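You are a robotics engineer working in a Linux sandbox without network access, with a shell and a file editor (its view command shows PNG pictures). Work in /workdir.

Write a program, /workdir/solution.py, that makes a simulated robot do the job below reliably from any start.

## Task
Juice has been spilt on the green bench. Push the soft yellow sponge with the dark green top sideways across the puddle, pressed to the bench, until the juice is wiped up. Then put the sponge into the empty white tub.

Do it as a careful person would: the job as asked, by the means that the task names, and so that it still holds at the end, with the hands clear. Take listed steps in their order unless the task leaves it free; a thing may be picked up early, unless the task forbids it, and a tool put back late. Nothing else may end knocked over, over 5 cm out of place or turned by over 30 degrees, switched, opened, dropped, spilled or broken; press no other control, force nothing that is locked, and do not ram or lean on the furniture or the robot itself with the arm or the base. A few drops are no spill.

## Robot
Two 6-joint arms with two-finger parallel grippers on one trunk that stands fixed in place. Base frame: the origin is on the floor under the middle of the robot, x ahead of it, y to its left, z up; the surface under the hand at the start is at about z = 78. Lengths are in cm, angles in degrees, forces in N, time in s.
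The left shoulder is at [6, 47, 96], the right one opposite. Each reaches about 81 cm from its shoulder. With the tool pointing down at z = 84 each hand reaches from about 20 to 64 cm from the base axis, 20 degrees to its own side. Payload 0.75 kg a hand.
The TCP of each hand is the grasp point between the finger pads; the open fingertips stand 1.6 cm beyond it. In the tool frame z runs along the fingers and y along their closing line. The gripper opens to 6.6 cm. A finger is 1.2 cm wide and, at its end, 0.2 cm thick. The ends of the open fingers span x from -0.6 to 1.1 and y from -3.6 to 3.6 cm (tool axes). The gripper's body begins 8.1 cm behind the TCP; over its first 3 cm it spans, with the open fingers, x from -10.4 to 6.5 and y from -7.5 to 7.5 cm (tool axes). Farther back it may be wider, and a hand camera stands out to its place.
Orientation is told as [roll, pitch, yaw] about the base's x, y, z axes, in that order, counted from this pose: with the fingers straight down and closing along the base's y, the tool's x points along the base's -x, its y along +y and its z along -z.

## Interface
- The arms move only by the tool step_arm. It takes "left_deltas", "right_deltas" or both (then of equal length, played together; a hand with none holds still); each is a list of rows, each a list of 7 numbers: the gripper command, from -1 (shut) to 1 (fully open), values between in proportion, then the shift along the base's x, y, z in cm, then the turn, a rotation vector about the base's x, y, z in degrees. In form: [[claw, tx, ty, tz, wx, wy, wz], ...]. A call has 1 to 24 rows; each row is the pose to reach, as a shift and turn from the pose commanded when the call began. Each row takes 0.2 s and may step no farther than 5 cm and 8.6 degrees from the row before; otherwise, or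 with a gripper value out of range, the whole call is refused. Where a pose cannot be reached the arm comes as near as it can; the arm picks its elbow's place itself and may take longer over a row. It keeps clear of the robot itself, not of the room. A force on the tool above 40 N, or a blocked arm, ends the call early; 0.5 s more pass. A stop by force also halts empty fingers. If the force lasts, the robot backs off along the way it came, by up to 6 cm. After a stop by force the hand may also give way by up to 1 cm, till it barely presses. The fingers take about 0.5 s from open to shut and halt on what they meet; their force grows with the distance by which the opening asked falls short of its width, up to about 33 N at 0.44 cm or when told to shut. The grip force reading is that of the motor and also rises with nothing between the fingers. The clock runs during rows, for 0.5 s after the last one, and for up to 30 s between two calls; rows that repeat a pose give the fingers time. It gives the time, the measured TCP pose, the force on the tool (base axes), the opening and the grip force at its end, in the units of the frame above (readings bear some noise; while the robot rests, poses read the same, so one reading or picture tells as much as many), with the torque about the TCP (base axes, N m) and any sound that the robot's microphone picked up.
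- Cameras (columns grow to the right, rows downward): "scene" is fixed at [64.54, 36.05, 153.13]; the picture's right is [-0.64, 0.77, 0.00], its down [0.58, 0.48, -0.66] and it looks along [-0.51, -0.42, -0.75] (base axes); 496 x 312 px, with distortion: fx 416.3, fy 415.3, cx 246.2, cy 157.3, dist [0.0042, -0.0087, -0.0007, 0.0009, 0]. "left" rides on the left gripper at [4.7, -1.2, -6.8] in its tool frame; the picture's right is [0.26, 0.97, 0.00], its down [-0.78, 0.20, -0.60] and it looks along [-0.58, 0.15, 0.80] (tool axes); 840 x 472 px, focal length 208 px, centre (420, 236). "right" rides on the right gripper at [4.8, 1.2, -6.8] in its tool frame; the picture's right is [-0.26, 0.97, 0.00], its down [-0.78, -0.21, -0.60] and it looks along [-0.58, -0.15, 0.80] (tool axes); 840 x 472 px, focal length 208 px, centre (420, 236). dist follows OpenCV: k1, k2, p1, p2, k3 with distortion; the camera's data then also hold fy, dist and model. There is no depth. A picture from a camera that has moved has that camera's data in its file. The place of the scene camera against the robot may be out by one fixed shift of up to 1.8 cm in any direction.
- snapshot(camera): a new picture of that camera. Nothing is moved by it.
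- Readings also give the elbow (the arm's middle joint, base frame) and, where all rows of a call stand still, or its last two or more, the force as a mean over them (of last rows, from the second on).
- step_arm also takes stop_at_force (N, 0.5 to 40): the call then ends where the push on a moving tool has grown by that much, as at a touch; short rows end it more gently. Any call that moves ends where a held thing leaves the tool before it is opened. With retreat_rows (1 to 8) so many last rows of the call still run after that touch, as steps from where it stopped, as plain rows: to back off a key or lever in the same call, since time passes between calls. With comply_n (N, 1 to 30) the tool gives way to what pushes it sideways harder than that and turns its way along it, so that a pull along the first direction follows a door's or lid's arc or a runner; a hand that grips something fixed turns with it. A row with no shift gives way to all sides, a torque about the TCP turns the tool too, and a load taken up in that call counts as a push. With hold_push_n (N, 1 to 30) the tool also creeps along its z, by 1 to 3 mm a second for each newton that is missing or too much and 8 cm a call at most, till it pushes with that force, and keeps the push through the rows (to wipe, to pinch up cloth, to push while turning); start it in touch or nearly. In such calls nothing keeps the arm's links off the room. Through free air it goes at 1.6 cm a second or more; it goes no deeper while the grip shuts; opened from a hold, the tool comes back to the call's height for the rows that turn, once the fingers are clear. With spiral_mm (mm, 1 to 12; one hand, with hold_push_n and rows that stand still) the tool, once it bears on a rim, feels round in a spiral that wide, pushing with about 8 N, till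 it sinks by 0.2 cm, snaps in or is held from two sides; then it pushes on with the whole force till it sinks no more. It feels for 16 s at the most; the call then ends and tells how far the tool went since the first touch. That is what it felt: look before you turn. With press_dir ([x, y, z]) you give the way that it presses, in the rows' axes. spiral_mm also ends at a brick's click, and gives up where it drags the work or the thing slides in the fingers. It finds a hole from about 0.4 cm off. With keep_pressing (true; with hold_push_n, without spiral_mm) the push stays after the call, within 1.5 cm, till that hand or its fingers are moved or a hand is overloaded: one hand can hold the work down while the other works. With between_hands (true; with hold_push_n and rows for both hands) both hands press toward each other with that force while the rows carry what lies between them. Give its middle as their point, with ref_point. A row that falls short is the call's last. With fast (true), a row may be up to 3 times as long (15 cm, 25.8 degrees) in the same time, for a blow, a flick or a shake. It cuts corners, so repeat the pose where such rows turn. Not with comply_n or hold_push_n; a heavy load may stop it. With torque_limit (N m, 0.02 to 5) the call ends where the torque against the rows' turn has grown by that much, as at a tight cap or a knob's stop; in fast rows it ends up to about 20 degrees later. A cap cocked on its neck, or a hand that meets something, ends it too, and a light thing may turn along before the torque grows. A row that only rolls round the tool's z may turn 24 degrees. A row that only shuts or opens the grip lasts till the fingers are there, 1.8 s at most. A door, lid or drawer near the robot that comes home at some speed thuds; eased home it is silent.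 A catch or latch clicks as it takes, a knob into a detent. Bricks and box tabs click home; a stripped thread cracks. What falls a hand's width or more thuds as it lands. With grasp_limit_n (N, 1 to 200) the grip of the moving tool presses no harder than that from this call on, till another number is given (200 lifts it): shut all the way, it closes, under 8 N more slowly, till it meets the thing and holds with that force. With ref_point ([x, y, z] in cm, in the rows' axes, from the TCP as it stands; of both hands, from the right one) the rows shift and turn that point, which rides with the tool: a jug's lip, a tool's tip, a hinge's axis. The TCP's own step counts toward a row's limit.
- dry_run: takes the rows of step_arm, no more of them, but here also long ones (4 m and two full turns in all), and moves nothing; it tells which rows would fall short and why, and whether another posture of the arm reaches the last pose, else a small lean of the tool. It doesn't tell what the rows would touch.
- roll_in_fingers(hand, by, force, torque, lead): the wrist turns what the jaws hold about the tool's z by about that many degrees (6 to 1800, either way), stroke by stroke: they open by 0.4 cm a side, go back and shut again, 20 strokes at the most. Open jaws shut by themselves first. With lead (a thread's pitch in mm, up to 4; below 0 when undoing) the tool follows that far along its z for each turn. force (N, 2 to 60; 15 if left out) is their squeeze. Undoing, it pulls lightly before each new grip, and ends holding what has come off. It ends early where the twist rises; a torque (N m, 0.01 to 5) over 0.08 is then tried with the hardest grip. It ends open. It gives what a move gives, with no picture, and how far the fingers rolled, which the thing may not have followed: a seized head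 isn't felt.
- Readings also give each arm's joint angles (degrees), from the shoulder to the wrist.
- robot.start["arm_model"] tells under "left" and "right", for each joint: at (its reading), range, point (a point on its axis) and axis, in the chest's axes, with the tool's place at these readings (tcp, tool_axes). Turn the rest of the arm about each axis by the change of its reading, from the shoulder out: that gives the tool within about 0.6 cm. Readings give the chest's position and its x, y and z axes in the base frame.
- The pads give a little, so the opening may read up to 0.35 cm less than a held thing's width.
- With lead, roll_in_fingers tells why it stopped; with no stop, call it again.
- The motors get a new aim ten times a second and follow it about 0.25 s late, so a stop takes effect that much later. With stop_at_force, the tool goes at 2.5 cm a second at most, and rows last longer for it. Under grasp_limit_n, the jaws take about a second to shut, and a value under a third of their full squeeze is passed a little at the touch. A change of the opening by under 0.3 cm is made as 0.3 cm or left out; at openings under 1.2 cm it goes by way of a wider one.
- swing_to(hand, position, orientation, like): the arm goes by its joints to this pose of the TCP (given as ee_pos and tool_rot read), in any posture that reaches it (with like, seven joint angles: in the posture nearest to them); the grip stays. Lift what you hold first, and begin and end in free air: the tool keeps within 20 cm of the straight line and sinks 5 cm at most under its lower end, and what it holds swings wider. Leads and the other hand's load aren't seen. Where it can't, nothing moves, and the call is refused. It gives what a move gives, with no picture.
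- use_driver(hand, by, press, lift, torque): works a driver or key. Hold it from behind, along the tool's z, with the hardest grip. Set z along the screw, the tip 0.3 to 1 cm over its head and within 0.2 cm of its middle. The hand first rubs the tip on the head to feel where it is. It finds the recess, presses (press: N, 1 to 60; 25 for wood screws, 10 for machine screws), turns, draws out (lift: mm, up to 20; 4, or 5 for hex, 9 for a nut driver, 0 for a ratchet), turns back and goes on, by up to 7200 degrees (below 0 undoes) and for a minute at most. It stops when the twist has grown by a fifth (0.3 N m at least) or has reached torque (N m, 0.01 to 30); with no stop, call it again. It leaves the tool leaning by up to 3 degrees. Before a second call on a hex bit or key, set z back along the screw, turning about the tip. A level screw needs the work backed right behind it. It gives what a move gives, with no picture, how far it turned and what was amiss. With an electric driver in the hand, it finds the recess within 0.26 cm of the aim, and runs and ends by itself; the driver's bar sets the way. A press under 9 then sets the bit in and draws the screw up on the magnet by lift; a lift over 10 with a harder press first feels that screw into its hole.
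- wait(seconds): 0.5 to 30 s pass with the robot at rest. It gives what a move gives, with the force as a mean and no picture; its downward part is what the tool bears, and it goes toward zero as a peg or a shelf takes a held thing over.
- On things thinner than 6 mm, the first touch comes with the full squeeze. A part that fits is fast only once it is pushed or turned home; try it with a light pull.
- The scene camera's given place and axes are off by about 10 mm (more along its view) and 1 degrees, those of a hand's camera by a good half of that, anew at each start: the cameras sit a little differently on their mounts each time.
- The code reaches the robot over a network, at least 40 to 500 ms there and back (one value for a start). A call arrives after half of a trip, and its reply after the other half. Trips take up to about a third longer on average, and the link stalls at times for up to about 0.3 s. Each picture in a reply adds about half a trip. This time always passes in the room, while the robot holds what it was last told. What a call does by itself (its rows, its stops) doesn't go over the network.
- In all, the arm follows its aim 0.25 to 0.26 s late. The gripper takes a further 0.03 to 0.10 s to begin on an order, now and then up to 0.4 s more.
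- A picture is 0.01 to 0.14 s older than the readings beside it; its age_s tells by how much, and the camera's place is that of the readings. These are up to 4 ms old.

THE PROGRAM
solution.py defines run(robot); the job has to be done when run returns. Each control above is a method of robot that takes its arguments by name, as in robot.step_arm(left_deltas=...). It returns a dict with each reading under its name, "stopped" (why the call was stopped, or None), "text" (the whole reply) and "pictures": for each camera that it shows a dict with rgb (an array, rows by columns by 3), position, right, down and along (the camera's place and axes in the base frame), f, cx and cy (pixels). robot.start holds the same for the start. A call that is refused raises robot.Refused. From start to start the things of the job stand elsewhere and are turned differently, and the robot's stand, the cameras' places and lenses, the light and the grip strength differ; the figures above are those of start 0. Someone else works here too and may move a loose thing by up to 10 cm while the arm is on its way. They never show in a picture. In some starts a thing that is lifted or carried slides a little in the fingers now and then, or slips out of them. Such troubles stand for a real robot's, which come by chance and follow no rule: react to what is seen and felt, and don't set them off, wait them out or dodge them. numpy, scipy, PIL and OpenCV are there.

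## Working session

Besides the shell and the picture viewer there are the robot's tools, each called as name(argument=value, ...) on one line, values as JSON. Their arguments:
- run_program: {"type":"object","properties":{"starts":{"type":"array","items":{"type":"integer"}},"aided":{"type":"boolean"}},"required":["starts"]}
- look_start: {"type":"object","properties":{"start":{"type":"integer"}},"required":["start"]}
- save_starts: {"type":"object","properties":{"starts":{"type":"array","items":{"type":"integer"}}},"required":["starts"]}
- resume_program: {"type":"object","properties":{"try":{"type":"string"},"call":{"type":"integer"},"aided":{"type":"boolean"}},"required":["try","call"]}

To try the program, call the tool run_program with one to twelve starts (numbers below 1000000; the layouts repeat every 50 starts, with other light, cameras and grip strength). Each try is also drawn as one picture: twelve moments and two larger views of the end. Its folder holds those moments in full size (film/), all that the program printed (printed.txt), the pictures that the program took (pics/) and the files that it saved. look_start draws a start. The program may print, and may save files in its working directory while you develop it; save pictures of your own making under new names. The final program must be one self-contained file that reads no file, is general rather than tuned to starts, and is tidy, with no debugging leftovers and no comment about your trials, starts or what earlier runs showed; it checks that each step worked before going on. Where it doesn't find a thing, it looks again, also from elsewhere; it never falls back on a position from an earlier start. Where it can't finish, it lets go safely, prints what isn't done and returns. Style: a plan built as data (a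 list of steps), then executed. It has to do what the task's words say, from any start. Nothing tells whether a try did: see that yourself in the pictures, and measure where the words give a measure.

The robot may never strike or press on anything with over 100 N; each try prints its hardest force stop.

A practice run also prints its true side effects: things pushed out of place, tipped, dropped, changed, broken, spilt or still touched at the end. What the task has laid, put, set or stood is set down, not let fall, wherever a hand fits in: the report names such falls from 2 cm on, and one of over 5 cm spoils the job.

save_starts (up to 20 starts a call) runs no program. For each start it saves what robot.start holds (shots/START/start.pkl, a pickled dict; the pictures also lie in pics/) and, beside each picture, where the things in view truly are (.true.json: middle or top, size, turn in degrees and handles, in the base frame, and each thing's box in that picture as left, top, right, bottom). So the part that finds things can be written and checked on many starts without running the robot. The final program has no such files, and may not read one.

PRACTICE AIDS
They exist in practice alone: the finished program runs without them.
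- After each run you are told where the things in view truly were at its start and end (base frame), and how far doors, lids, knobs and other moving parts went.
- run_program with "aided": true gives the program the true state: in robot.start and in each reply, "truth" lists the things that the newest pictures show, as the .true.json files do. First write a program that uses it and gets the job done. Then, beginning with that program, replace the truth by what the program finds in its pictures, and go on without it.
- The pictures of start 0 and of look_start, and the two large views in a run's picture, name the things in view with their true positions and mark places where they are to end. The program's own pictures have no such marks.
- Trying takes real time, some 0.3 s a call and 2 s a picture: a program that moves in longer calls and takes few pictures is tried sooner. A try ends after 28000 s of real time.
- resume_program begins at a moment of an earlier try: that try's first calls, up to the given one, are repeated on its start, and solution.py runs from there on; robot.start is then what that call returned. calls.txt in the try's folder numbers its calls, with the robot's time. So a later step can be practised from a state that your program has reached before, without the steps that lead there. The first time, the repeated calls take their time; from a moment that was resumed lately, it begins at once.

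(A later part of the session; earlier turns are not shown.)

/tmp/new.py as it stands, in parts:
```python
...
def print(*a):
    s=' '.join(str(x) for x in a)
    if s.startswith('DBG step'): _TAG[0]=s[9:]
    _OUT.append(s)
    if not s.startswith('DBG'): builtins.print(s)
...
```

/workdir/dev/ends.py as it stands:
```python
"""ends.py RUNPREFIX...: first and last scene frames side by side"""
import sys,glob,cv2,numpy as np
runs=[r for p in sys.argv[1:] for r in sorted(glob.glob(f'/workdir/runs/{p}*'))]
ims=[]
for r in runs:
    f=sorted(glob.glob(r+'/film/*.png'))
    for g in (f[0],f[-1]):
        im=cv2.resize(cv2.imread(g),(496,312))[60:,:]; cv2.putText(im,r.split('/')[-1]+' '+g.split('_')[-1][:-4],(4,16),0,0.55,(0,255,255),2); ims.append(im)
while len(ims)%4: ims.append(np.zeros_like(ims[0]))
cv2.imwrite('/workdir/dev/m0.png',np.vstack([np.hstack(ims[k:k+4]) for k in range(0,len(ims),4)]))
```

run_program(starts=[309,1134,1014,1107,1145,1139,1133,1135,1047,1125,1013,1089])

```text
start 309: the program ran to its end; ended at 184 s after 98 calls; force stops 0; side effects: none; picture: runs/050_start309/film.png
truly, at the start (base frame, cm): sponge middle [36.1, -21.9, 79.6]; spare tub middle [29.4, 8.1, 80.7], turned 111.0 degrees; rubber stamp middle [54.0, -20.0, 81.9], turned -90.0 degrees; ink pad middle [54.6, -34.0, 78.9], turned 90.0 degrees; ink pad lid middle [62.0, -34.0, 79.5], turned to 180.0 degrees (shut 0.0, open 180.0); hinge lug middle [54.2, 19.3, 79.8], turned 56.0 degrees; hinge lug middle [54.2, 21.0, 79.4], turned -39.0 degrees; hinge lug middle [55.8, 20.7, 79.2], turned 178.0 degrees; hinge lug middle [54.8, 25.5, 79.2], turned 116.0 degrees; hinge lug middle [55.7, 22.9, 79.2], turned 125.0 degrees; hinge lug middle [55.8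, 26.1, 80.1], turned -62.0 degrees; white paper scrap middle [59.5, 9.5, 78.1], its own corners [[63.5, 8.6, 78.0], [61.4, 13.1, 78.0], [55.5, 10.4, 78.0], [57.6, 5.9, 78.0]], 100% lying open; hinge lug middle [58.1, 22.4, 80.3], turned -43.0 degrees; hinge lug middle [58.4, 21.5, 79.4], turned 1.0 degrees; hinge lug middle [59.0, 18.1, 79.8], turned 178.0 degrees; hinge lug middle [54.7, 27.3, 78.6], turned -112.0 degrees
truly, at the end (base frame, cm): sponge middle [29.5, 6.9, 80.0]; spare tub middle [29.1, 8.2, 80.7], turned 108.0 degrees; hinge lug middle [54.2, 30.0, 79.7], turned 165.0 degrees; hinge lug middle [54.7, 27.3, 78.6], turned -112.0 degrees; hinge lug middle [54.8, 25.5, 79.2], turned 116.0 degrees; hinge lug middle [55.8, 26.1, 80.1], turned -62.0 degrees; hinge lug middle [56.0, 29.5, 80.0], turned 118.0 degrees; hinge lug middle [54.2, 21.0, 79.4], turned -39.0 degrees; rubber stamp middle [54.0, -20.0, 81.9], turned -90.0 degrees; ink pad middle [54.6, -34.0, 78.9], turned 90.0 degrees; hinge lug middle [55.6, 31.7, 79.9], turned -76.0 degrees; hinge lug middle [56.0, 34.8, 78.9], turned -92.0 degrees; hinge lug middle [54.2, 19.3, 79.8], turned 56.0 degrees; hinge lug middle [56.5, 28.0, 78.6], turned 100.0 degrees; hinge lug middle [55.7, 22.9, 79.2], turned 125.0 degrees; hinge lug middle [56.4, 30.0, 79.2], turned -140.0 degrees
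truly, parts that move: ink pad lid turns from 0 (shut) to 180 (open) degrees: 180 at the start, 180 to 180 on the way, 180 at the end
The juice is wiped up and the sponge is in the tub.

start 1134: the program ran to its end; ended at 153 s after 100 calls; force stops 0; side effects: none; picture: runs/050_start1134/film.png
truly, at the start (base frame, cm): sponge middle [31.0, -20.5, 79.6]; spare tub middle [29.7, 17.0, 80.7], turned -6.0 degrees; rubber stamp middle [54.0, -15.0, 81.9], turned -90.0 degrees; ink pad middle [54.6, -29.0, 78.9], turned 90.0 degrees; hinge lug middle [54.2, 24.3, 79.8], turned 56.0 degrees; ink pad lid middle [62.0, -29.0, 79.5], turned to 180.0 degrees (shut 0.0, open 180.0); hinge lug middle [54.2, 26.0, 79.4], turned -39.0 degrees; hinge lug middle [55.8, 25.7, 79.2], turned 178.0 degrees; white paper scrap middle [59.5, 14.5, 78.1], its own corners [[63.5, 13.6, 78.0], [61.4, 18.1, 78.0], [55.5, 15.4, 78.0], [57.6, 10.9, 78.0]], 100% lying open; hinge lug middle [55.7, 27.9, 79.2], turned 125.0 degrees; hinge lug middle [54.8, 30.5, 79.2], turned 116.0 degrees; hinge lug middle [59.0, 23.1, 79.8], turned 178.0 degrees; hinge lug middle [58.4, 26.5, 79.4], turned 1.0 degrees; hinge lug middle [55.8, 31.1, 80.1], turned -62.0 degrees; hinge lug middle [58.1, 27.4, 80.3], turned -43.0 degrees; hinge lug middle [59.7, 24.7, 79.8], turned 20.0 degrees
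truly, at the end (base frame, cm): sponge middle [31.0, 16.8, 80.0]; spare tub middle [29.7, 17.0, 80.7], turned -6.0 degrees; hinge lug middle [54.8, 30.5, 79.2], turned 116.0 degrees; hinge lug middle [54.2, 24.3, 79.8], turned 56.0 degrees; hinge lug middle [54.7, 32.3, 78.6], turned -112.0 degrees; hinge lug middle [54.2, 26.0, 79.4], turned -39.0 degrees; hinge lug middle [55.8, 31.1, 80.1], turned -62.0 degrees; hinge lug middle [54.2, 35.0, 79.7], turned 165.0 degrees; hinge lug middle [56.0, 34.5, 80.0], turned 118.0 degrees; hinge lug middle [55.7, 27.9, 79.2], turned 125.0 degrees; ink pad middle [54.6, -29.0, 78.9], turned 90.0 degrees; hinge lug middle [55.6, 36.7, 79.9], turned -76.0 degrees; hinge lug middle [56.5, 33.0, 78.6], turned 100.0 degrees; hinge lug middle [56.0, 39.8, 78.9], turned -92.0 degrees; hinge lug middle [56.8, 30.2, 78.5], turned -178.0 degrees; hinge lug middle [55.8, 25.7, 79.2], turned 178.0 degrees
truly, parts that move: ink pad lid turns from 0 (shut) to 180 (open) degrees: 180 at the start, 180 to 180 on the way, 180 at the end
The juice is wiped up and the sponge is in the tub.

start 1014: the program ran to its end; ended at 141 s after 104 calls; force stops 0; side effects: none; picture: runs/050_start1014/film.png
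truly, at the start (base frame, cm): sponge middle [30.9, -17.7, 79.6]; spare tub middle [36.2, 9.1, 80.7], turned 92.0 degrees; hinge lug middle [54.2, 14.3, 79.8], turned 56.0 degrees; hinge lug middle [54.4, 13.1, 78.6], turned 59.0 degrees; hinge lug middle [54.2, 16.0, 79.4], turned -39.0 degrees; hinge lug middle [54.8, 20.5, 79.2], turned 116.0 degrees; hinge lug middle [55.8, 21.1, 80.1], turned -62.0 degrees; hinge lug middle [55.7, 17.9, 79.2], turned 125.0 degrees; hinge lug middle [55.8, 15.7, 79.2], turned 178.0 degrees; hinge lug middle [54.7, 22.3, 78.6], turned -112.0 degrees; hinge lug middle [58.1, 17.4, 80.3], turned -43.0 degrees; hinge lug middle [54.2, 25.0, 79.7], turned 165.0 degrees; hinge lug middle [59.0, 12.7, 79.5], turned 93.0 degrees; hinge lug middle [56.0, 24.5, 80.0], turned 118.0 degrees; hinge lug middle [56.8, 20.2, 78.5], turned -178.0 degrees; hinge lug middle [56.5, 23.0, 78.6], turned 100.0 degrees
truly, at the end (base frame, cm): sponge middle [36.3, 8.4, 80.0]; spare tub middle [36.4, 9.2, 80.7], turned 92.0 degrees; rubber stamp middle [54.0, -25.0, 81.9], turned -90.0 degrees; hinge lug middle [54.2, 25.0, 79.7], turned 165.0 degrees; hinge lug middle [56.0, 29.8, 78.9], turned -92.0 degrees; hinge lug middle [55.6, 26.7, 79.9], turned -76.0 degrees; hinge lug middle [54.7, 22.3, 78.6], turned -112.0 degrees; hinge lug middle [56.0, 24.5, 80.0], turned 118.0 degrees; hinge lug middle [55.8, 21.1, 80.1], turned -62.0 degrees; hinge lug middle [54.8, 20.5, 79.2], turned 116.0 degrees; ink pad middle [54.6, -39.0, 78.9], turned 90.0 degrees; hinge lug middle [56.4, 25.0, 79.2], turned -140.0 degrees; hinge lug middle [56.5, 23.0, 78.6], turned 100.0 degrees; hinge lug middle [58.6, 28.5, 78.5], turned -130.0 degrees; hinge lug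 middle [59.1, 25.8, 79.8], turned -39.0 degrees; hinge lug middle [54.2, 16.0, 79.4], turned -39.0 degrees
truly, parts that move: ink pad lid turns from 0 (shut) to 180 (open) degrees: 180 at the start, 180 to 180 on the way, 180 at the end
The juice is wiped up and the sponge is in the tub.

start 1107: the program ran to its end; ended at 135 s after 99 calls; force stops 0; side effects: none; picture: runs/050_start1107/film.png
truly, at the start (base frame, cm): sponge middle [40.7, -28.6, 79.6]; spare tub middle [39.4, 14.6, 80.7], turned 68.0 degrees; rubber stamp middle [59.0, -20.0, 81.9], turned -90.0 degrees; hinge lug middle [59.2, 19.3, 79.8], turned 56.0 degrees; hinge lug middle [59.2, 21.0, 79.4], turned -39.0 degrees; ink pad middle [59.6, -34.0, 78.9], turned 90.0 degrees; hinge lug middle [60.8, 20.7, 79.2], turned 178.0 degrees; hinge lug middle [60.7, 22.9, 79.2], turned 125.0 degrees; hinge lug middle [59.8, 25.5, 79.2], turned 116.0 degrees; hinge lug middle [62.9, 18.1, 79.2], turned -18.0 degrees
truly, at the end (base frame, cm): sponge middle [39.0, 13.8, 80.0]; spare tub middle [39.4, 14.6, 80.7], turned 68.0 degrees; hinge lug middle [59.2, 30.0, 79.7], turned 165.0 degrees; hinge lug middle [59.7, 27.3, 78.6], turned -112.0 degrees; hinge lug middle [59.8, 25.5, 79.2], turned 116.0 degrees; hinge lug middle [60.8, 26.1, 80.1], turned -62.0 degrees; hinge lug middle [61.0, 29.5, 80.0], turned 118.0 degrees; hinge lug middle [60.6, 31.7, 79.9], turned -76.0 degrees; hinge lug middle [61.0, 34.8, 78.9], turned -92.0 degrees; hinge lug middle [59.2, 21.0, 79.4], turned -39.0 degrees; hinge lug middle [59.2, 19.3, 79.8], turned 56.0 degrees; rubber stamp middle [59.0, -20.0, 81.9], turned -90.0 degrees; ink pad middle [59.6, -34.0, 78.9], turned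 90.0 degrees; hinge lug middle [61.5, 28.0, 78.6], turned 100.0 degrees; hinge lug middle [61.4, 30.0, 79.2], turned -140.0 degrees; hinge lug middle [60.7, 22.9, 79.2], turned 125.0 degrees
truly, parts that move: ink pad lid turns from 0 (shut) to 180 (open) degrees: 180 at the start, 180 to 180 on the way, 180 at the end
The juice is wiped up and the sponge is in the tub.

start 1145: the program ran to its end; ended at 131 s after 98 calls; force stops 0; side effects: none; picture: runs/050_start1145/film.png
truly, at the start (base frame, cm): sponge middle [31.3, -28.1, 79.6]; spare tub middle [36.3, 10.4, 80.7], turned -31.0 degrees; hinge lug middle [58.1, 17.4, 80.3], turned -43.0 degrees; rubber stamp middle [54.0, -25.0, 81.9], turned -90.0 degrees; hinge lug middle [59.0, 13.1, 79.8], turned 178.0 degrees; white paper scrap middle [59.5, 4.5, 78.1], its own corners [[63.5, 3.6, 78.0], [61.4, 8.1, 78.0], [55.5, 5.4, 78.0], [57.6, 0.9, 78.0]], 100% lying open; hinge lug middle [59.7, 14.7, 79.8], turned 20.0 degrees; hinge lug middle [56.0, 24.5, 80.0], turned 118.0 degrees; hinge lug middle [58.9, 17.6, 78.6], turned 169.0 degrees; turquoise parts tub middle [59.7, 20.8, 81.7], turned 82.0 degrees; hinge lug middle [58.8, 19.7, 79.6], turned -165.0 degrees; hinge lug middle [62.2, 13.5, 78.5], turned 28.0 degrees; hinge lug middle [59.4, 20.1, 79.2], turned -164.0 degrees; hinge lug middle [63.1, 11.8, 78.6], turned 111.0 degrees
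truly, at the end (base frame, cm): sponge middle [37.6, 9.9, 80.0]; spare tub middle [36.3, 10.4, 80.7], turned -31.0 degrees; rubber stamp middle [54.0, -25.0, 81.9], turned -90.0 degrees; hinge lug middle [56.0, 29.8, 78.9], turned -92.0 degrees; hinge lug middle [55.6, 26.7, 79.9], turned -76.0 degrees; hinge lug middle [56.0, 24.5, 80.0], turned 118.0 degrees; hinge lug middle [55.8, 21.1, 80.1], turned -62.0 degrees; ink pad middle [54.6, -39.0, 78.9], turned 90.0 degrees; hinge lug middle [56.5, 23.0, 78.6], turned 100.0 degrees; hinge lug middle [58.6, 28.5, 78.5], turned -130.0 degrees; hinge lug middle [59.1, 25.8, 79.8], turned -39.0 degrees; turquoise parts tub middle [59.7, 20.8, 81.7], turned 82.0 degrees; hinge lug middle [60.0, 24.4, 79.4], turned -65.0 degrees; hinge lug middle [58.4, 20.8, 79.2], turned -86.0 degrees; hinge lug middle [60.1, 26.3, 79.2], turned -72.0 degrees; hinge lug middle [58.1, 17.4, 80.3], turned -43.0 degrees
truly, parts that move: ink pad lid turns from 0 (shut) to 180 (open) degrees: 180 at the start, 180 to 180 on the way, 180 at the end
The juice is wiped up and the sponge is in the tub.

start 1139: the program ran to its end; ended at 183 s after 102 calls; force stops 0; side effects: none; picture: runs/050_start1139/film.png
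truly, at the start (base frame, cm): sponge middle [40.6, -14.7, 79.6]; spare tub middle [36.7, 27.3, 80.7], turned 157.0 degrees; hinge lug middle [54.8, 25.5, 79.2], turned 116.0 degrees; hinge lug middle [55.7, 22.9, 79.2], turned 125.0 degrees; hinge lug middle [55.8, 26.1, 80.1], turned -62.0 degrees; hinge lug middle [54.7, 27.3, 78.6], turned -112.0 degrees; hinge lug middle [58.1, 22.4, 80.3], turned -43.0 degrees; hinge lug middle [59.0, 17.7, 79.5], turned 93.0 degrees; hinge lug middle [54.2, 30.0, 79.7], turned 165.0 degrees; hinge lug middle [56.0, 29.5, 80.0], turned 118.0 degrees; hinge lug middle [56.8, 25.2, 78.5], turned -178.0 degrees; hinge lug middle [59.0, 18.1, 79.8], turned 178.0 degrees; hinge lug middle [56.5, 28.0, 78.6], turned 100.0 degrees; hinge lug middle [59.7, 19.7, 79.8], turned 20.0 degrees; turquoise parts tub middle [59.7, 25.8, 81.7], turned 82.0 degrees; hinge lug middle [58.9, 22.6, 78.6], turned 169.0 degrees
truly, at the end (base frame, cm): sponge middle [38.3, 26.9, 80.0]; spare tub middle [36.7, 27.3, 80.7], turned 157.0 degrees; hinge lug middle [54.2, 30.0, 79.7], turned 165.0 degrees; hinge lug middle [54.7, 27.3, 78.6], turned -112.0 degrees; hinge lug middle [54.8, 25.5, 79.2], turned 116.0 degrees; hinge lug middle [55.8, 26.1, 80.1], turned -62.0 degrees; hinge lug middle [56.0, 29.5, 80.0], turned 118.0 degrees; hinge lug middle [55.6, 31.7, 79.9], turned -76.0 degrees; hinge lug middle [56.0, 34.8, 78.9], turned -92.0 degrees; ink pad middle [54.6, -34.0, 78.9], turned 90.0 degrees; rubber stamp middle [54.0, -20.0, 81.9], turned -90.0 degrees; hinge lug middle [56.5, 28.0, 78.6], turned 100.0 degrees; hinge lug middle [56.4, 30.0, 79.2], turned -140.0 degrees; hinge lug middle [56.8, 25.2, 78.5], turned -178.0 degrees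; hinge lug middle [55.7, 22.9, 79.2], turned 125.0 degrees; turquoise parts tub middle [59.7, 25.8, 81.7], turned 82.0 degrees
truly, parts that move: ink pad lid turns from 0 (shut) to 180 (open) degrees: 180 at the start, 180 to 180 on the way, 180 at the end
The juice is wiped up and the sponge is in the tub.

start 1133: the program ran to its end; ended at 140 s after 99 calls; force stops 0; side effects: none; picture: runs/050_start1133/film.png
truly, at the start (base frame, cm): sponge middle [41.7, -20.6, 79.6]; spare tub middle [29.2, 9.2, 80.7], turned -5.0 degrees; rubber stamp middle [54.0, -20.0, 81.9], turned -90.0 degrees; hinge lug middle [54.2, 19.3, 79.8], turned 56.0 degrees; hinge lug middle [54.2, 21.0, 79.4], turned -39.0 degrees; ink pad middle [54.6, -34.0, 78.9], turned 90.0 degrees; hinge lug middle [55.8, 20.7, 79.2], turned 178.0 degrees; hinge lug middle [54.8, 25.5, 79.2], turned 116.0 degrees; hinge lug middle [55.7, 22.9, 79.2], turned 125.0 degrees; white paper scrap middle [59.5, 9.5, 78.1], its own corners [[63.5, 8.6, 78.0], [61.4, 13.1, 78.0], [55.5, 10.4, 78.0], [57.6, 5.9, 78.0]], 100% lying open; hinge lug middle [55.8, 26.1, 80.1], turned -62.0 degrees; hinge lug middle [58.1, 22.4, 80.3], turned -43.0 degrees; hinge lug middle [58.4, 21.5, 79.4], turned 1.0 degrees; hinge lug middle [59.0, 18.1, 79.8], turned 178.0 degrees; hinge lug middle [54.7, 27.3, 78.6], turned -112.0 degrees; hinge lug middle [59.7, 19.7, 79.8], turned 20.0 degrees
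truly, at the end (base frame, cm): sponge middle [30.4, 9.8, 80.0]; spare tub middle [29.1, 9.5, 80.7], turned -5.0 degrees; hinge lug middle [54.2, 30.0, 79.7], turned 165.0 degrees; hinge lug middle [54.7, 27.3, 78.6], turned -112.0 degrees; hinge lug middle [54.8, 25.5, 79.2], turned 116.0 degrees; hinge lug middle [55.8, 26.1, 80.1], turned -62.0 degrees; hinge lug middle [56.0, 29.5, 80.0], turned 118.0 degrees; hinge lug middle [56.0, 34.8, 78.9], turned -92.0 degrees; hinge lug middle [55.6, 31.7, 79.9], turned -76.0 degrees; hinge lug middle [54.2, 21.0, 79.4], turned -39.0 degrees; hinge lug middle [54.2, 19.3, 79.8], turned 56.0 degrees; rubber stamp middle [54.0, -20.0, 81.9], turned -90.0 degrees; ink pad middle [54.6, -34.0, 78.9], turned 90.0 degrees; hinge lug middle [56.5, 28.0, 78.6], turned 100.0 degrees; hinge lug middle [56.4, 30.0, 79.2], turned -140.0 degrees; hinge lug middle [55.7, 22.9, 79.2], turned 125.0 degrees
truly, parts that move: ink pad lid turns from 0 (shut) to 180 (open) degrees: 180 at the start, 180 to 180 on the way, 180 at the end
The juice is wiped up and the sponge is in the tub.

start 1135: the program ran to its end; ended at 134 s after 105 calls; force stops 0; side effects: none; picture: runs/050_start1135/film.png
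truly, at the start (base frame, cm): sponge middle [41.9, -17.9, 79.6]; spare tub middle [35.7, 26.3, 80.7], turned -105.0 degrees; rubber stamp middle [59.0, -15.0, 81.9], turned -90.0 degrees; ink pad middle [59.6, -29.0, 78.9], turned 90.0 degrees; hinge lug middle [59.2, 24.3, 79.8], turned 56.0 degrees; hinge lug middle [59.4, 23.1, 78.6], turned 59.0 degrees; hinge lug middle [59.2, 26.0, 79.4], turned -39.0 degrees; hinge lug middle [59.8, 30.5, 79.2], turned 116.0 degrees; hinge lug middle [60.8, 31.1, 80.1], turned -62.0 degrees; hinge lug middle [60.7, 27.9, 79.2], turned 125.0 degrees; hinge lug middle [60.8, 25.7, 79.2], turned 178.0 degrees
truly, at the end (base frame, cm): sponge middle [35.7, 25.5, 80.0]; spare tub middle [35.7, 26.3, 80.7], turned -105.0 degrees; hinge lug middle [59.8, 30.5, 79.2], turned 116.0 degrees; hinge lug middle [59.2, 24.3, 79.8], turned 56.0 degrees; hinge lug middle [59.2, 26.0, 79.4], turned -39.0 degrees; hinge lug middle [60.8, 31.1, 80.1], turned -62.0 degrees; hinge lug middle [59.4, 23.1, 78.6], turned 59.0 degrees; hinge lug middle [60.7, 27.9, 79.2], turned 125.0 degrees; ink pad middle [59.6, -29.0, 78.9], turned 90.0 degrees; hinge lug middle [60.8, 25.7, 79.2], turned 178.0 degrees; hinge lug middle [63.1, 27.4, 80.3], turned -43.0 degrees; turquoise parts tub middle [64.7, 30.8, 81.7], turned 82.0 degrees; hinge lug middle [63.4, 26.5, 79.4], turned 1.0 degrees; hinge lug middle [62.9, 23.1, 79.2], turned -18.0 degrees; rubber stamp middle [59.0, -15.0, 81.9], turned -90.0 degrees; hinge lug middle [64.4, 30.1, 79.2], turned -164.0 degrees
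truly, parts that move: ink pad lid turns from 0 (shut) to 180 (open) degrees: 180 at the start, 180 to 180 on the way, 180 at the end
The juice is wiped up and the sponge is in the tub.

start 1047: the program ran to its end; ended at 140 s after 100 calls; force stops 0; side effects: none; picture: runs/050_start1047/film.png
truly, at the start (base frame, cm): sponge middle [30.6, -15.6, 79.6]; spare tub middle [36.3, 5.7, 80.7], turned 11.0 degrees; rubber stamp middle [54.0, -25.0, 81.9], turned -90.0 degrees; ink pad middle [54.6, -39.0, 78.9], turned 90.0 degrees; ink pad lid middle [62.0, -39.0, 79.5], turned to 180.0 degrees (shut 0.0, open 180.0); hinge lug middle [54.8, 20.5, 79.2], turned 116.0 degrees; hinge lug middle [55.8, 21.1, 80.1], turned -62.0 degrees; hinge lug middle [54.7, 22.3, 78.6], turned -112.0 degrees; hinge lug middle [58.1, 17.4, 80.3], turned -43.0 degrees; hinge lug middle [59.0, 13.1, 79.8], turned 178.0 degrees; white paper scrap middle [59.5, 4.5, 78.1], its own corners [[63.5, 3.6, 78.0], [61.4, 8.1, 78.0], [55.5, 5.4, 78.0], [57.6, 0.9, 78.0]], 100% lying open; hinge lug middle [59.7, 14.7, 79.8], turned 20.0 degrees; hinge lug middle [56.8, 20.2, 78.5], turned -178.0 degrees; hinge lug middle [54.2, 25.0, 79.7], turned 165.0 degrees; hinge lug middle [56.0, 24.5, 80.0], turned 118.0 degrees; hinge lug middle [58.9, 17.6, 78.6], turned 169.0 degrees
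truly, at the end (base frame, cm): sponge middle [36.7, 6.2, 80.0]; spare tub middle [36.2, 6.0, 80.7], turned 8.0 degrees; rubber stamp middle [54.0, -25.0, 81.9], turned -90.0 degrees; hinge lug middle [56.0, 29.8, 78.9], turned -92.0 degrees; ink pad middle [54.6, -39.0, 78.9], turned 90.0 degrees; hinge lug middle [56.5, 23.0, 78.6], turned 100.0 degrees; hinge lug middle [58.6, 28.5, 78.5], turned -130.0 degrees; hinge lug middle [59.1, 25.8, 79.8], turned -39.0 degrees; hinge lug middle [56.8, 20.2, 78.5], turned -178.0 degrees; turquoise parts tub middle [59.7, 20.8, 81.7], turned 82.0 degrees; hinge lug middle [60.0, 24.4, 79.4], turned -65.0 degrees; hinge lug middle [60.1, 26.3, 79.2], turned -72.0 degrees; hinge lug middle [58.4, 20.8, 79.2], turned -86.0 degrees; hinge lug middle [58.1, 17.4, 80.3], turned -43.0 degrees; hinge lug middle [60.6, 29.2, 79.8], turned -125.0 degrees; hinge lug middle [60.7, 27.4, 79.7], turned 171.0 degrees
truly, parts that move: ink pad lid turns from 0 (shut) to 180 (open) degrees: 180 at the start, 180 to 180 on the way, 180 at the end
The juice is wiped up and the sponge is in the tub.

start 1125: the program ran to its end; ended at 123 s after 99 calls; force stops 0; side effects: none; picture: runs/050_start1125/film.png
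truly, at the start (base frame, cm): sponge middle [34.9, -26.4, 79.6]; spare tub middle [38.9, 14.2, 80.7], turned 75.0 degrees; hinge lug middle [54.2, 14.3, 79.8], turned 56.0 degrees; hinge lug middle [54.4, 13.1, 78.6], turned 59.0 degrees; rubber stamp middle [54.0, -25.0, 81.9], turned -90.0 degrees; hinge lug middle [54.2, 16.0, 79.4], turned -39.0 degrees; hinge lug middle [54.8, 20.5, 79.2], turned 116.0 degrees; hinge lug middle [55.8, 15.7, 79.2], turned 178.0 degrees; hinge lug middle [55.7, 17.9, 79.2], turned 125.0 degrees; hinge lug middle [55.8, 21.1, 80.1], turned -62.0 degrees; hinge lug middle [57.9, 13.1, 79.2], turned -18.0 degrees; ink pad middle [54.6, -39.0, 78.9], turned 90.0 degrees; hinge lug middle [59.0, 12.7, 79.5], turned 93.0 degrees; hinge lug middle [54.7, 22.3, 78.6], turned -112.0 degrees; hinge lug middle [58.1, 17.4, 80.3], turned -43.0 degrees; hinge lug middle [58.4, 16.5, 79.4], turned 1.0 degrees
truly, at the end (base frame, cm): sponge middle [38.6, 13.7, 80.0]; spare tub middle [38.9, 14.2, 80.7], turned 74.0 degrees; rubber stamp middle [54.0, -25.0, 81.9], turned -90.0 degrees; hinge lug middle [54.7, 22.3, 78.6], turned -112.0 degrees; hinge lug middle [56.0, 24.5, 80.0], turned 118.0 degrees; hinge lug middle [55.8, 21.1, 80.1], turned -62.0 degrees; hinge lug middle [54.8, 20.5, 79.2], turned 116.0 degrees; ink pad middle [54.6, -39.0, 78.9], turned 90.0 degrees; hinge lug middle [56.5, 23.0, 78.6], turned 100.0 degrees; hinge lug middle [58.6, 28.5, 78.5], turned -130.0 degrees; hinge lug middle [59.1, 25.8, 79.8], turned -39.0 degrees; hinge lug middle [54.2, 16.0, 79.4], turned -39.0 degrees; hinge lug middle [56.8, 20.2, 78.5], turned -178.0 degrees; turquoise parts tub middle [59.7, 20.8, 81.7], turned 82.0 degrees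; hinge lug middle [54.2, 14.3, 79.8], turned 56.0 degrees; hinge lug middle [55.7, 17.9, 79.2], turned 125.0 degrees
truly, parts that move: ink pad lid turns from 0 (shut) to 180 (open) degrees: 180 at the start, 180 to 180 on the way, 180 at the end
The juice is wiped up and the sponge is in the tub.

start 1013: the program ran to its end; ended at 127 s after 100 calls; force stops 0; side effects: none; picture: runs/050_start1013/film.png
truly, at the start (base frame, cm): sponge middle [32.0, -7.5, 79.6]; spare tub middle [34.3, 19.5, 80.7], turned -69.0 degrees; hinge lug middle [58.1, 22.4, 80.3], turned -43.0 degrees; hinge lug middle [56.8, 25.2, 78.5], turned -178.0 degrees; rubber stamp middle [54.0, -20.0, 81.9], turned -90.0 degrees; hinge lug middle [57.9, 18.1, 79.2], turned -18.0 degrees; hinge lug middle [58.4, 21.5, 79.4], turned 1.0 degrees; turquoise parts tub middle [59.7, 25.8, 81.7], turned 82.0 degrees; hinge lug middle [59.0, 17.7, 79.5], turned 93.0 degrees; hinge lug middle [58.9, 22.6, 78.6], turned 169.0 degrees; hinge lug middle [59.0, 18.1, 79.8], turned 178.0 degrees; hinge lug middle [59.7, 19.7, 79.8], turned 20.0 degrees; hinge lug middle [58.8, 24.7, 79.6], turned -165.0 degrees; hinge lug middle [58.4, 25.8, 79.2], turned -86.0 degrees; hinge lug middle [59.4, 25.1, 79.2], turned -164.0 degrees; hinge lug middle [59.1, 30.8, 79.8], turned -39.0 degrees
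truly, at the end (base frame, cm): sponge middle [34.5, 18.9, 80.0]; spare tub middle [34.3, 19.5, 80.7], turned -69.0 degrees; rubber stamp middle [54.0, -20.0, 81.9], turned -90.0 degrees; ink pad middle [54.6, -34.0, 78.9], turned 90.0 degrees; turquoise parts tub middle [59.7, 25.8, 81.7], turned 82.0 degrees; hinge lug middle [60.0, 29.4, 79.4], turned -65.0 degrees; hinge lug middle [60.1, 31.3, 79.2], turned -72.0 degrees; hinge lug middle [60.7, 32.4, 79.7], turned 171.0 degrees; hinge lug middle [60.6, 34.2, 79.8], turned -125.0 degrees; hinge lug middle [59.0, 18.1, 79.8], turned 178.0 degrees; hinge lug middle [59.0, 17.7, 79.5], turned 93.0 degrees; ink pad lid middle [62.0, -34.0, 79.5], turned to 180.0 degrees (shut 0.0, open 180.0); hinge lug middle [63.4, 30.5, 78.6], turned -75.0 degrees; hinge lug middle [60.6, 17.3, 79.7], turned 99.0 degrees; hinge lug middle [63.6, 32.4, 79.4], turned 168.0 degrees; hinge lug middle [62.2, 18.5, 78.5], turned 28.0 degrees
truly, parts that move: ink pad lid turns from 0 (shut) to 180 (open) degrees: 180 at the start, 180 to 180 on the way, 180 at the end
The juice is wiped up and the sponge is in the tub.

start 1089: the program ran to its end; ended at 135 s after 103 calls; force stops 0; side effects: none; picture: runs/050_start1089/film.png
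truly, at the start (base frame, cm): sponge middle [40.6, -14.7, 79.6]; spare tub middle [36.7, 27.3, 80.7], turned 157.0 degrees; hinge lug middle [54.2, 21.0, 79.4], turned -39.0 degrees; hinge lug middle [54.8, 25.5, 79.2], turned 116.0 degrees; hinge lug middle [55.8, 26.1, 80.1], turned -62.0 degrees; hinge lug middle [55.7, 22.9, 79.2], turned 125.0 degrees; hinge lug middle [55.8, 20.7, 79.2], turned 178.0 degrees; hinge lug middle [54.2, 30.0, 79.7], turned 165.0 degrees; hinge lug middle [56.0, 29.5, 80.0], turned 118.0 degrees; hinge lug middle [58.1, 22.4, 80.3], turned -43.0 degrees; hinge lug middle [56.8, 25.2, 78.5], turned -178.0 degrees; hinge lug middle [57.9, 18.1, 79.2], turned -18.0 degrees; hinge lug middle [56.5, 28.0, 78.6], turned 100.0 degrees; hinge lug middle [58.4, 21.5, 79.4], turned 1.0 degrees; turquoise parts tub middle [59.7, 25.8, 81.7], turned 82.0 degrees; hinge lug middle [59.0, 17.7, 79.5], turned 93.0 degrees
truly, at the end (base frame, cm): sponge middle [38.3, 27.1, 80.0]; spare tub middle [36.7, 27.4, 80.7], turned 157.0 degrees; hinge lug middle [54.2, 30.0, 79.7], turned 165.0 degrees; hinge lug middle [54.8, 25.5, 79.2], turned 116.0 degrees; hinge lug middle [55.8, 26.1, 80.1], turned -62.0 degrees; hinge lug middle [56.0, 29.5, 80.0], turned 118.0 degrees; hinge lug middle [55.6, 31.7, 79.9], turned -76.0 degrees; hinge lug middle [56.0, 34.8, 78.9], turned -92.0 degrees; hinge lug middle [54.2, 21.0, 79.4], turned -39.0 degrees; ink pad middle [54.6, -34.0, 78.9], turned 90.0 degrees; rubber stamp middle [54.0, -20.0, 81.9], turned -90.0 degrees; hinge lug middle [56.5, 28.0, 78.6], turned 100.0 degrees; hinge lug middle [56.4, 30.0, 79.2], turned -140.0 degrees; hinge lug middle [56.8, 25.2, 78.5], turned -178.0 degrees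; hinge lug middle [55.7, 22.9, 79.2], turned 125.0 degrees; turquoise parts tub middle [59.7, 25.8, 81.7], turned 82.0 degrees
truly, parts that move: ink pad lid turns from 0 (shut) to 180 (open) degrees: 180 at the start, 180 to 180 on the way, 180 at the end
The juice is wiped up and the sponge is in the tub.
```

```bash
cd /workdir; cp solution.py dev/keep/v8_clean.py; mkdir -p dev/keep/src_v8; cp src/*.py dev/keep/src_v8/; cat dev/dryc.py; python3 dev/ends.py 050; cp dev/m0.png dev/m1.png; python3 dev/dryc.py 050
```

```text
"""dryc.py RUNPREFIX: before/after close-ups of the puddle's place in clean runs -> dev/m0.png"""
import glob,json,os,cv2,numpy as np,sys
ims=[]
for r in sorted(glob.glob('/workdir/runs/%s*'%sys.argv[1])):
    P=[]
    for f in sorted(glob.glob(r+'/pics/*_right.png'))[1:]:
        j=json.load(open(f[:-3]+'json')); j['f_']=f; P.append((int(os.path.basename(f)[:3]),j))
    high=[(n,j) for n,j in P if j['position'][2]>99]
    pairs=[(np.linalg.norm(np.subtract(a['position'],b['position']))+30*np.linalg.norm(np.subtract(a['along'],b['along']))-0.02*m,a,m,b) for n,a in high[3:6] for m,b in high if m>n+35]
    if not pairs: print('none',r); continue
    _,a,m,b=min(pairs,key=lambda t:t[0])
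    for j in (a,b):
        c=cv2.resize(cv2.imread(j['f_'])[20:220,280:580],(330,220)).copy(); cv2.putText(c,r.split('start')[-1]+' #'+os.path.basename(j['f_'])[:3],(3,16),0,0.6,(0,255,255),1); ims.append(c)
while len(ims)%6: ims.append(np.zeros_like(ims[0]))
cv2.imwrite('/workdir/dev/m0.png',np.vstack([np.hstack(ims[k:k+6]) for k in range(0,len(ims),6)]))
```

View /workdir/dev/m1.png

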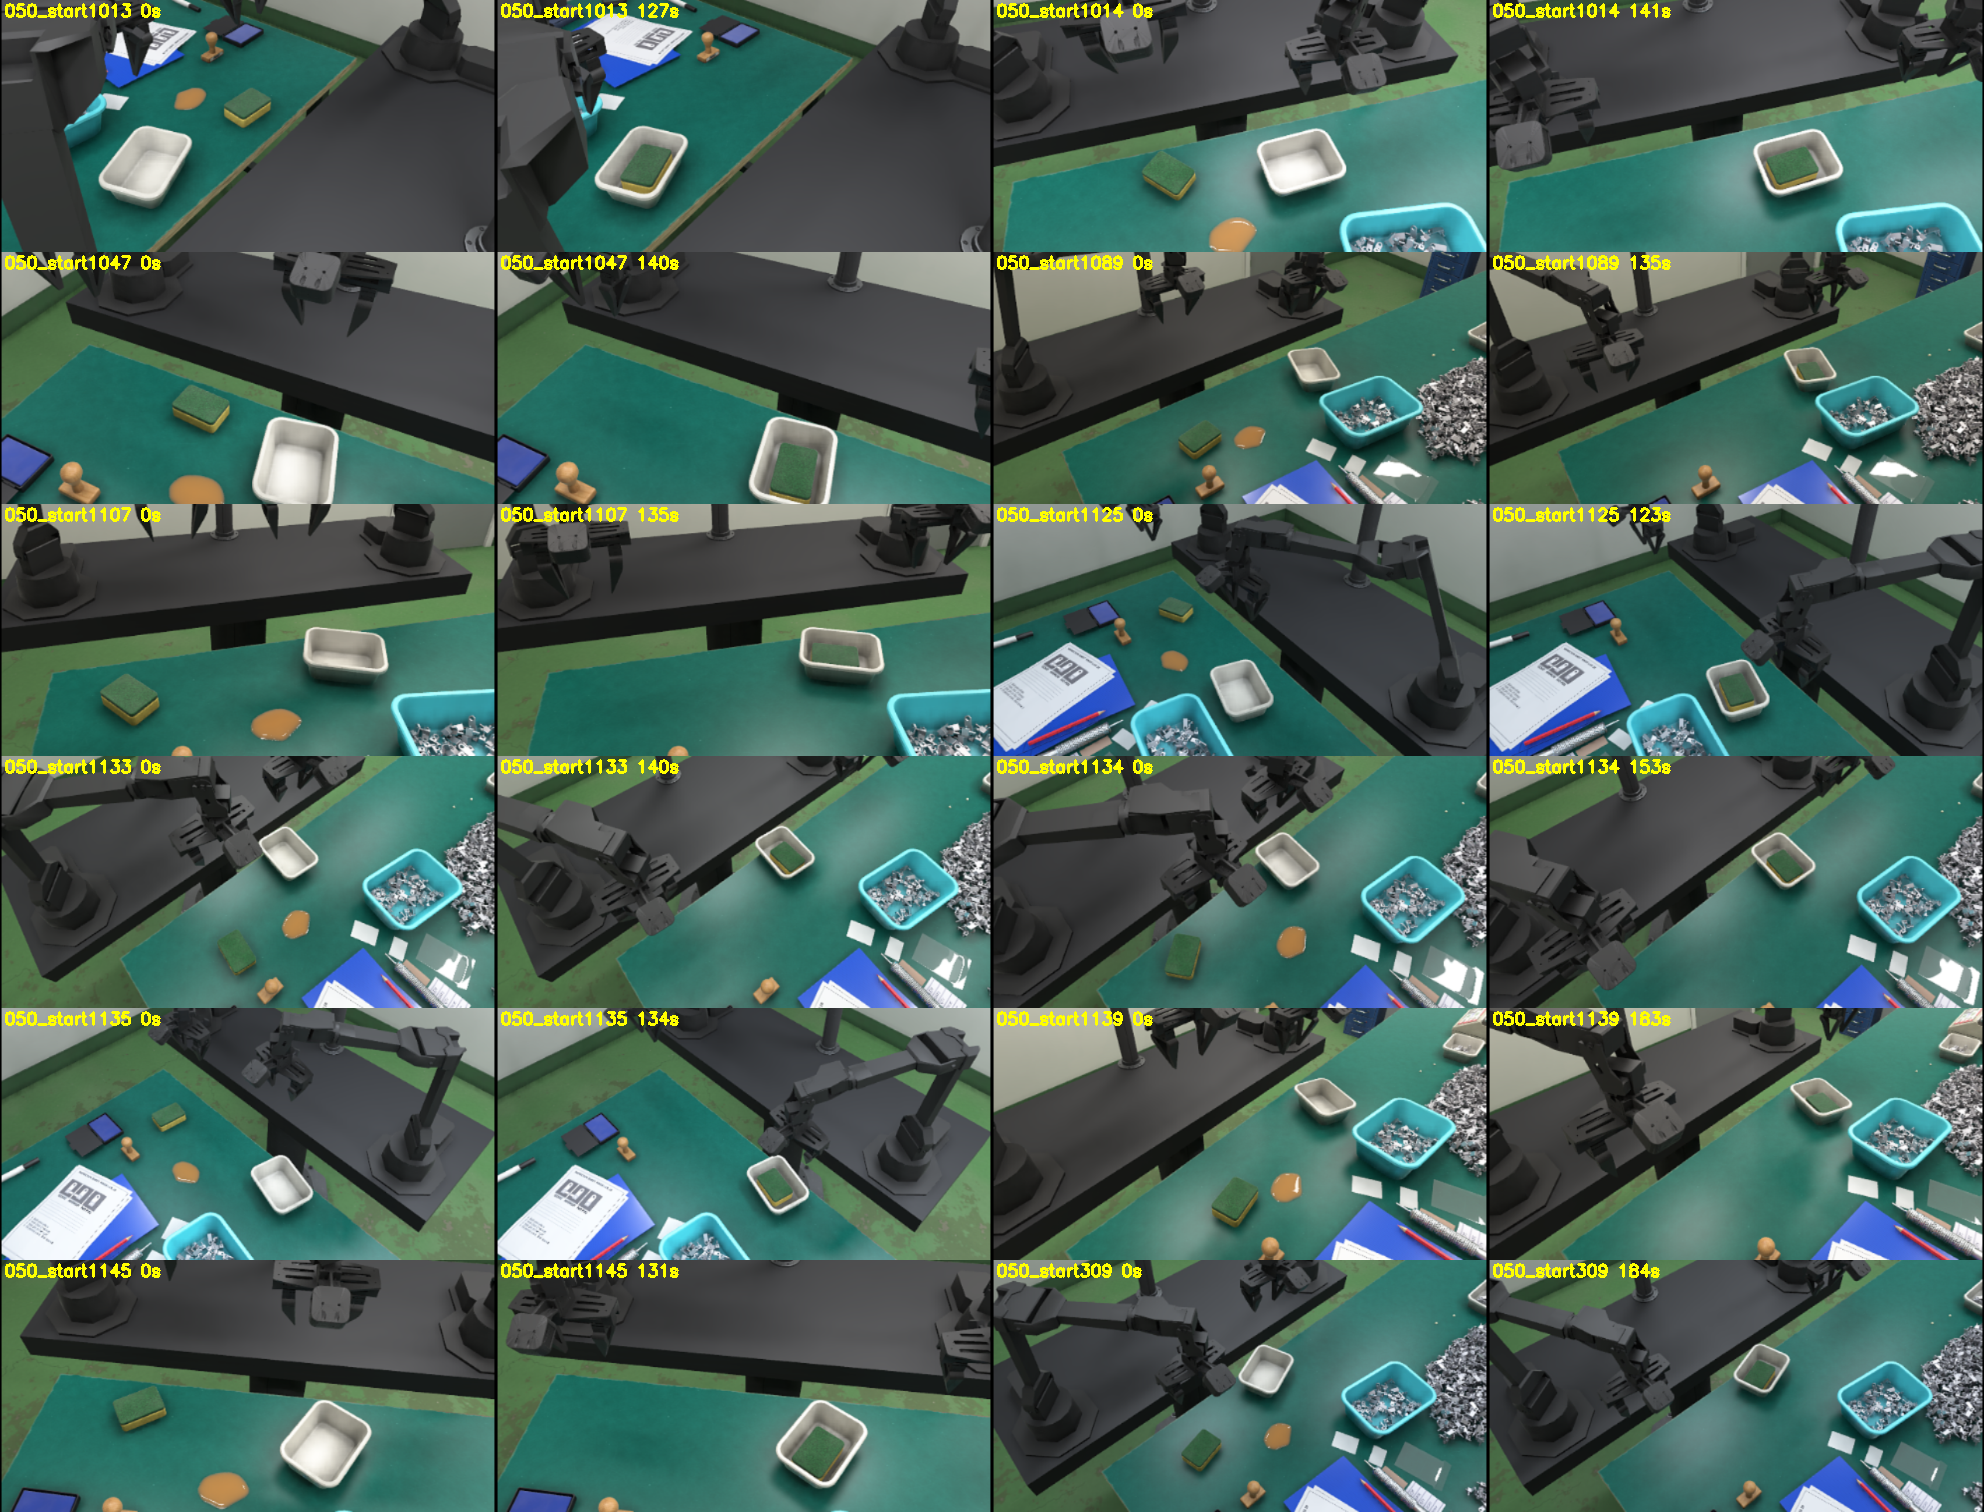

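View /workdir/dev/m0.png

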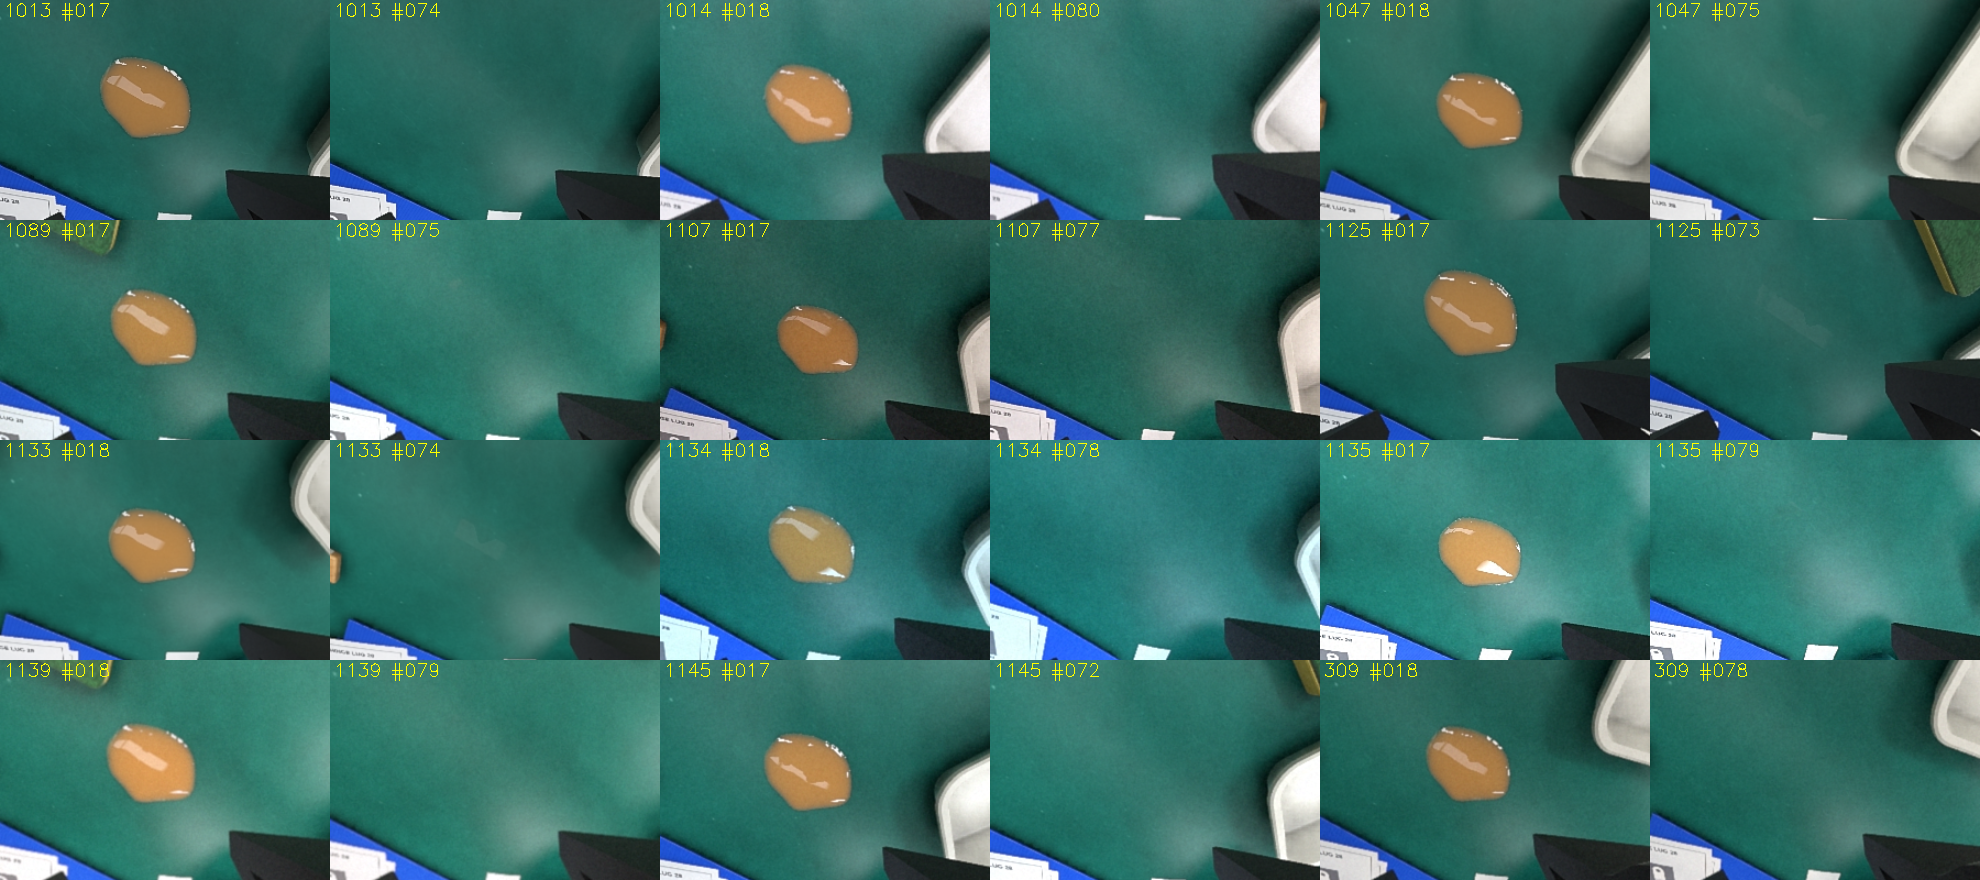

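```bash
cd /workdir; python3 - <<'E'
import cv2,numpy as np
ims=[]
for s,a,b in ((1125,17,73),(1047,18,75),(1133,18,74),(1089,17,75)):
    A=cv2.imread(f'runs/050_start{s}/pics/{a:03d}_right.png')[40:190,340:520]; B=cv2.imread(f'runs/050_start{s}/pics/{b:03d}_right.png')[40:190,340:520]
    f=cv2.GaussianBlur(np.float32(B),(0,0),1.0); d=f-cv2.GaussianBlur(f,(0,0),15); print(s,np.percentile(d[30:120,30:150].reshape(-1,3),[1,50,99],axis=0).round(1).tolist())
    ims.append(np.vstack([cv2.resize(x,None,fx=2.5,fy=2.5) for x in (A,np.uint8((128+12*d).clip(0,255)))]))
cv2.imwrite('dev/m0.png',np.hstack(ims))
E
```

```text
1125 [[-3.6, -3.7, -3.4], [-0.3, -0.2, -0.8], [6.5, 6.7, 9.4]]
1047 [[-9.5, -10.0, -8.9], [0.1, 0.3, -0.5], [5.2, 5.5, 8.7]]
1133 [[-3.5, -3.8, -3.6], [-0.1, 0.0, -0.6], [5.3, 5.1, 9.9]]
1089 [[-5.1, -5.2, -4.9], [-0.4, -0.3, -0.3], [4.5, 4.7, 6.8]]
```

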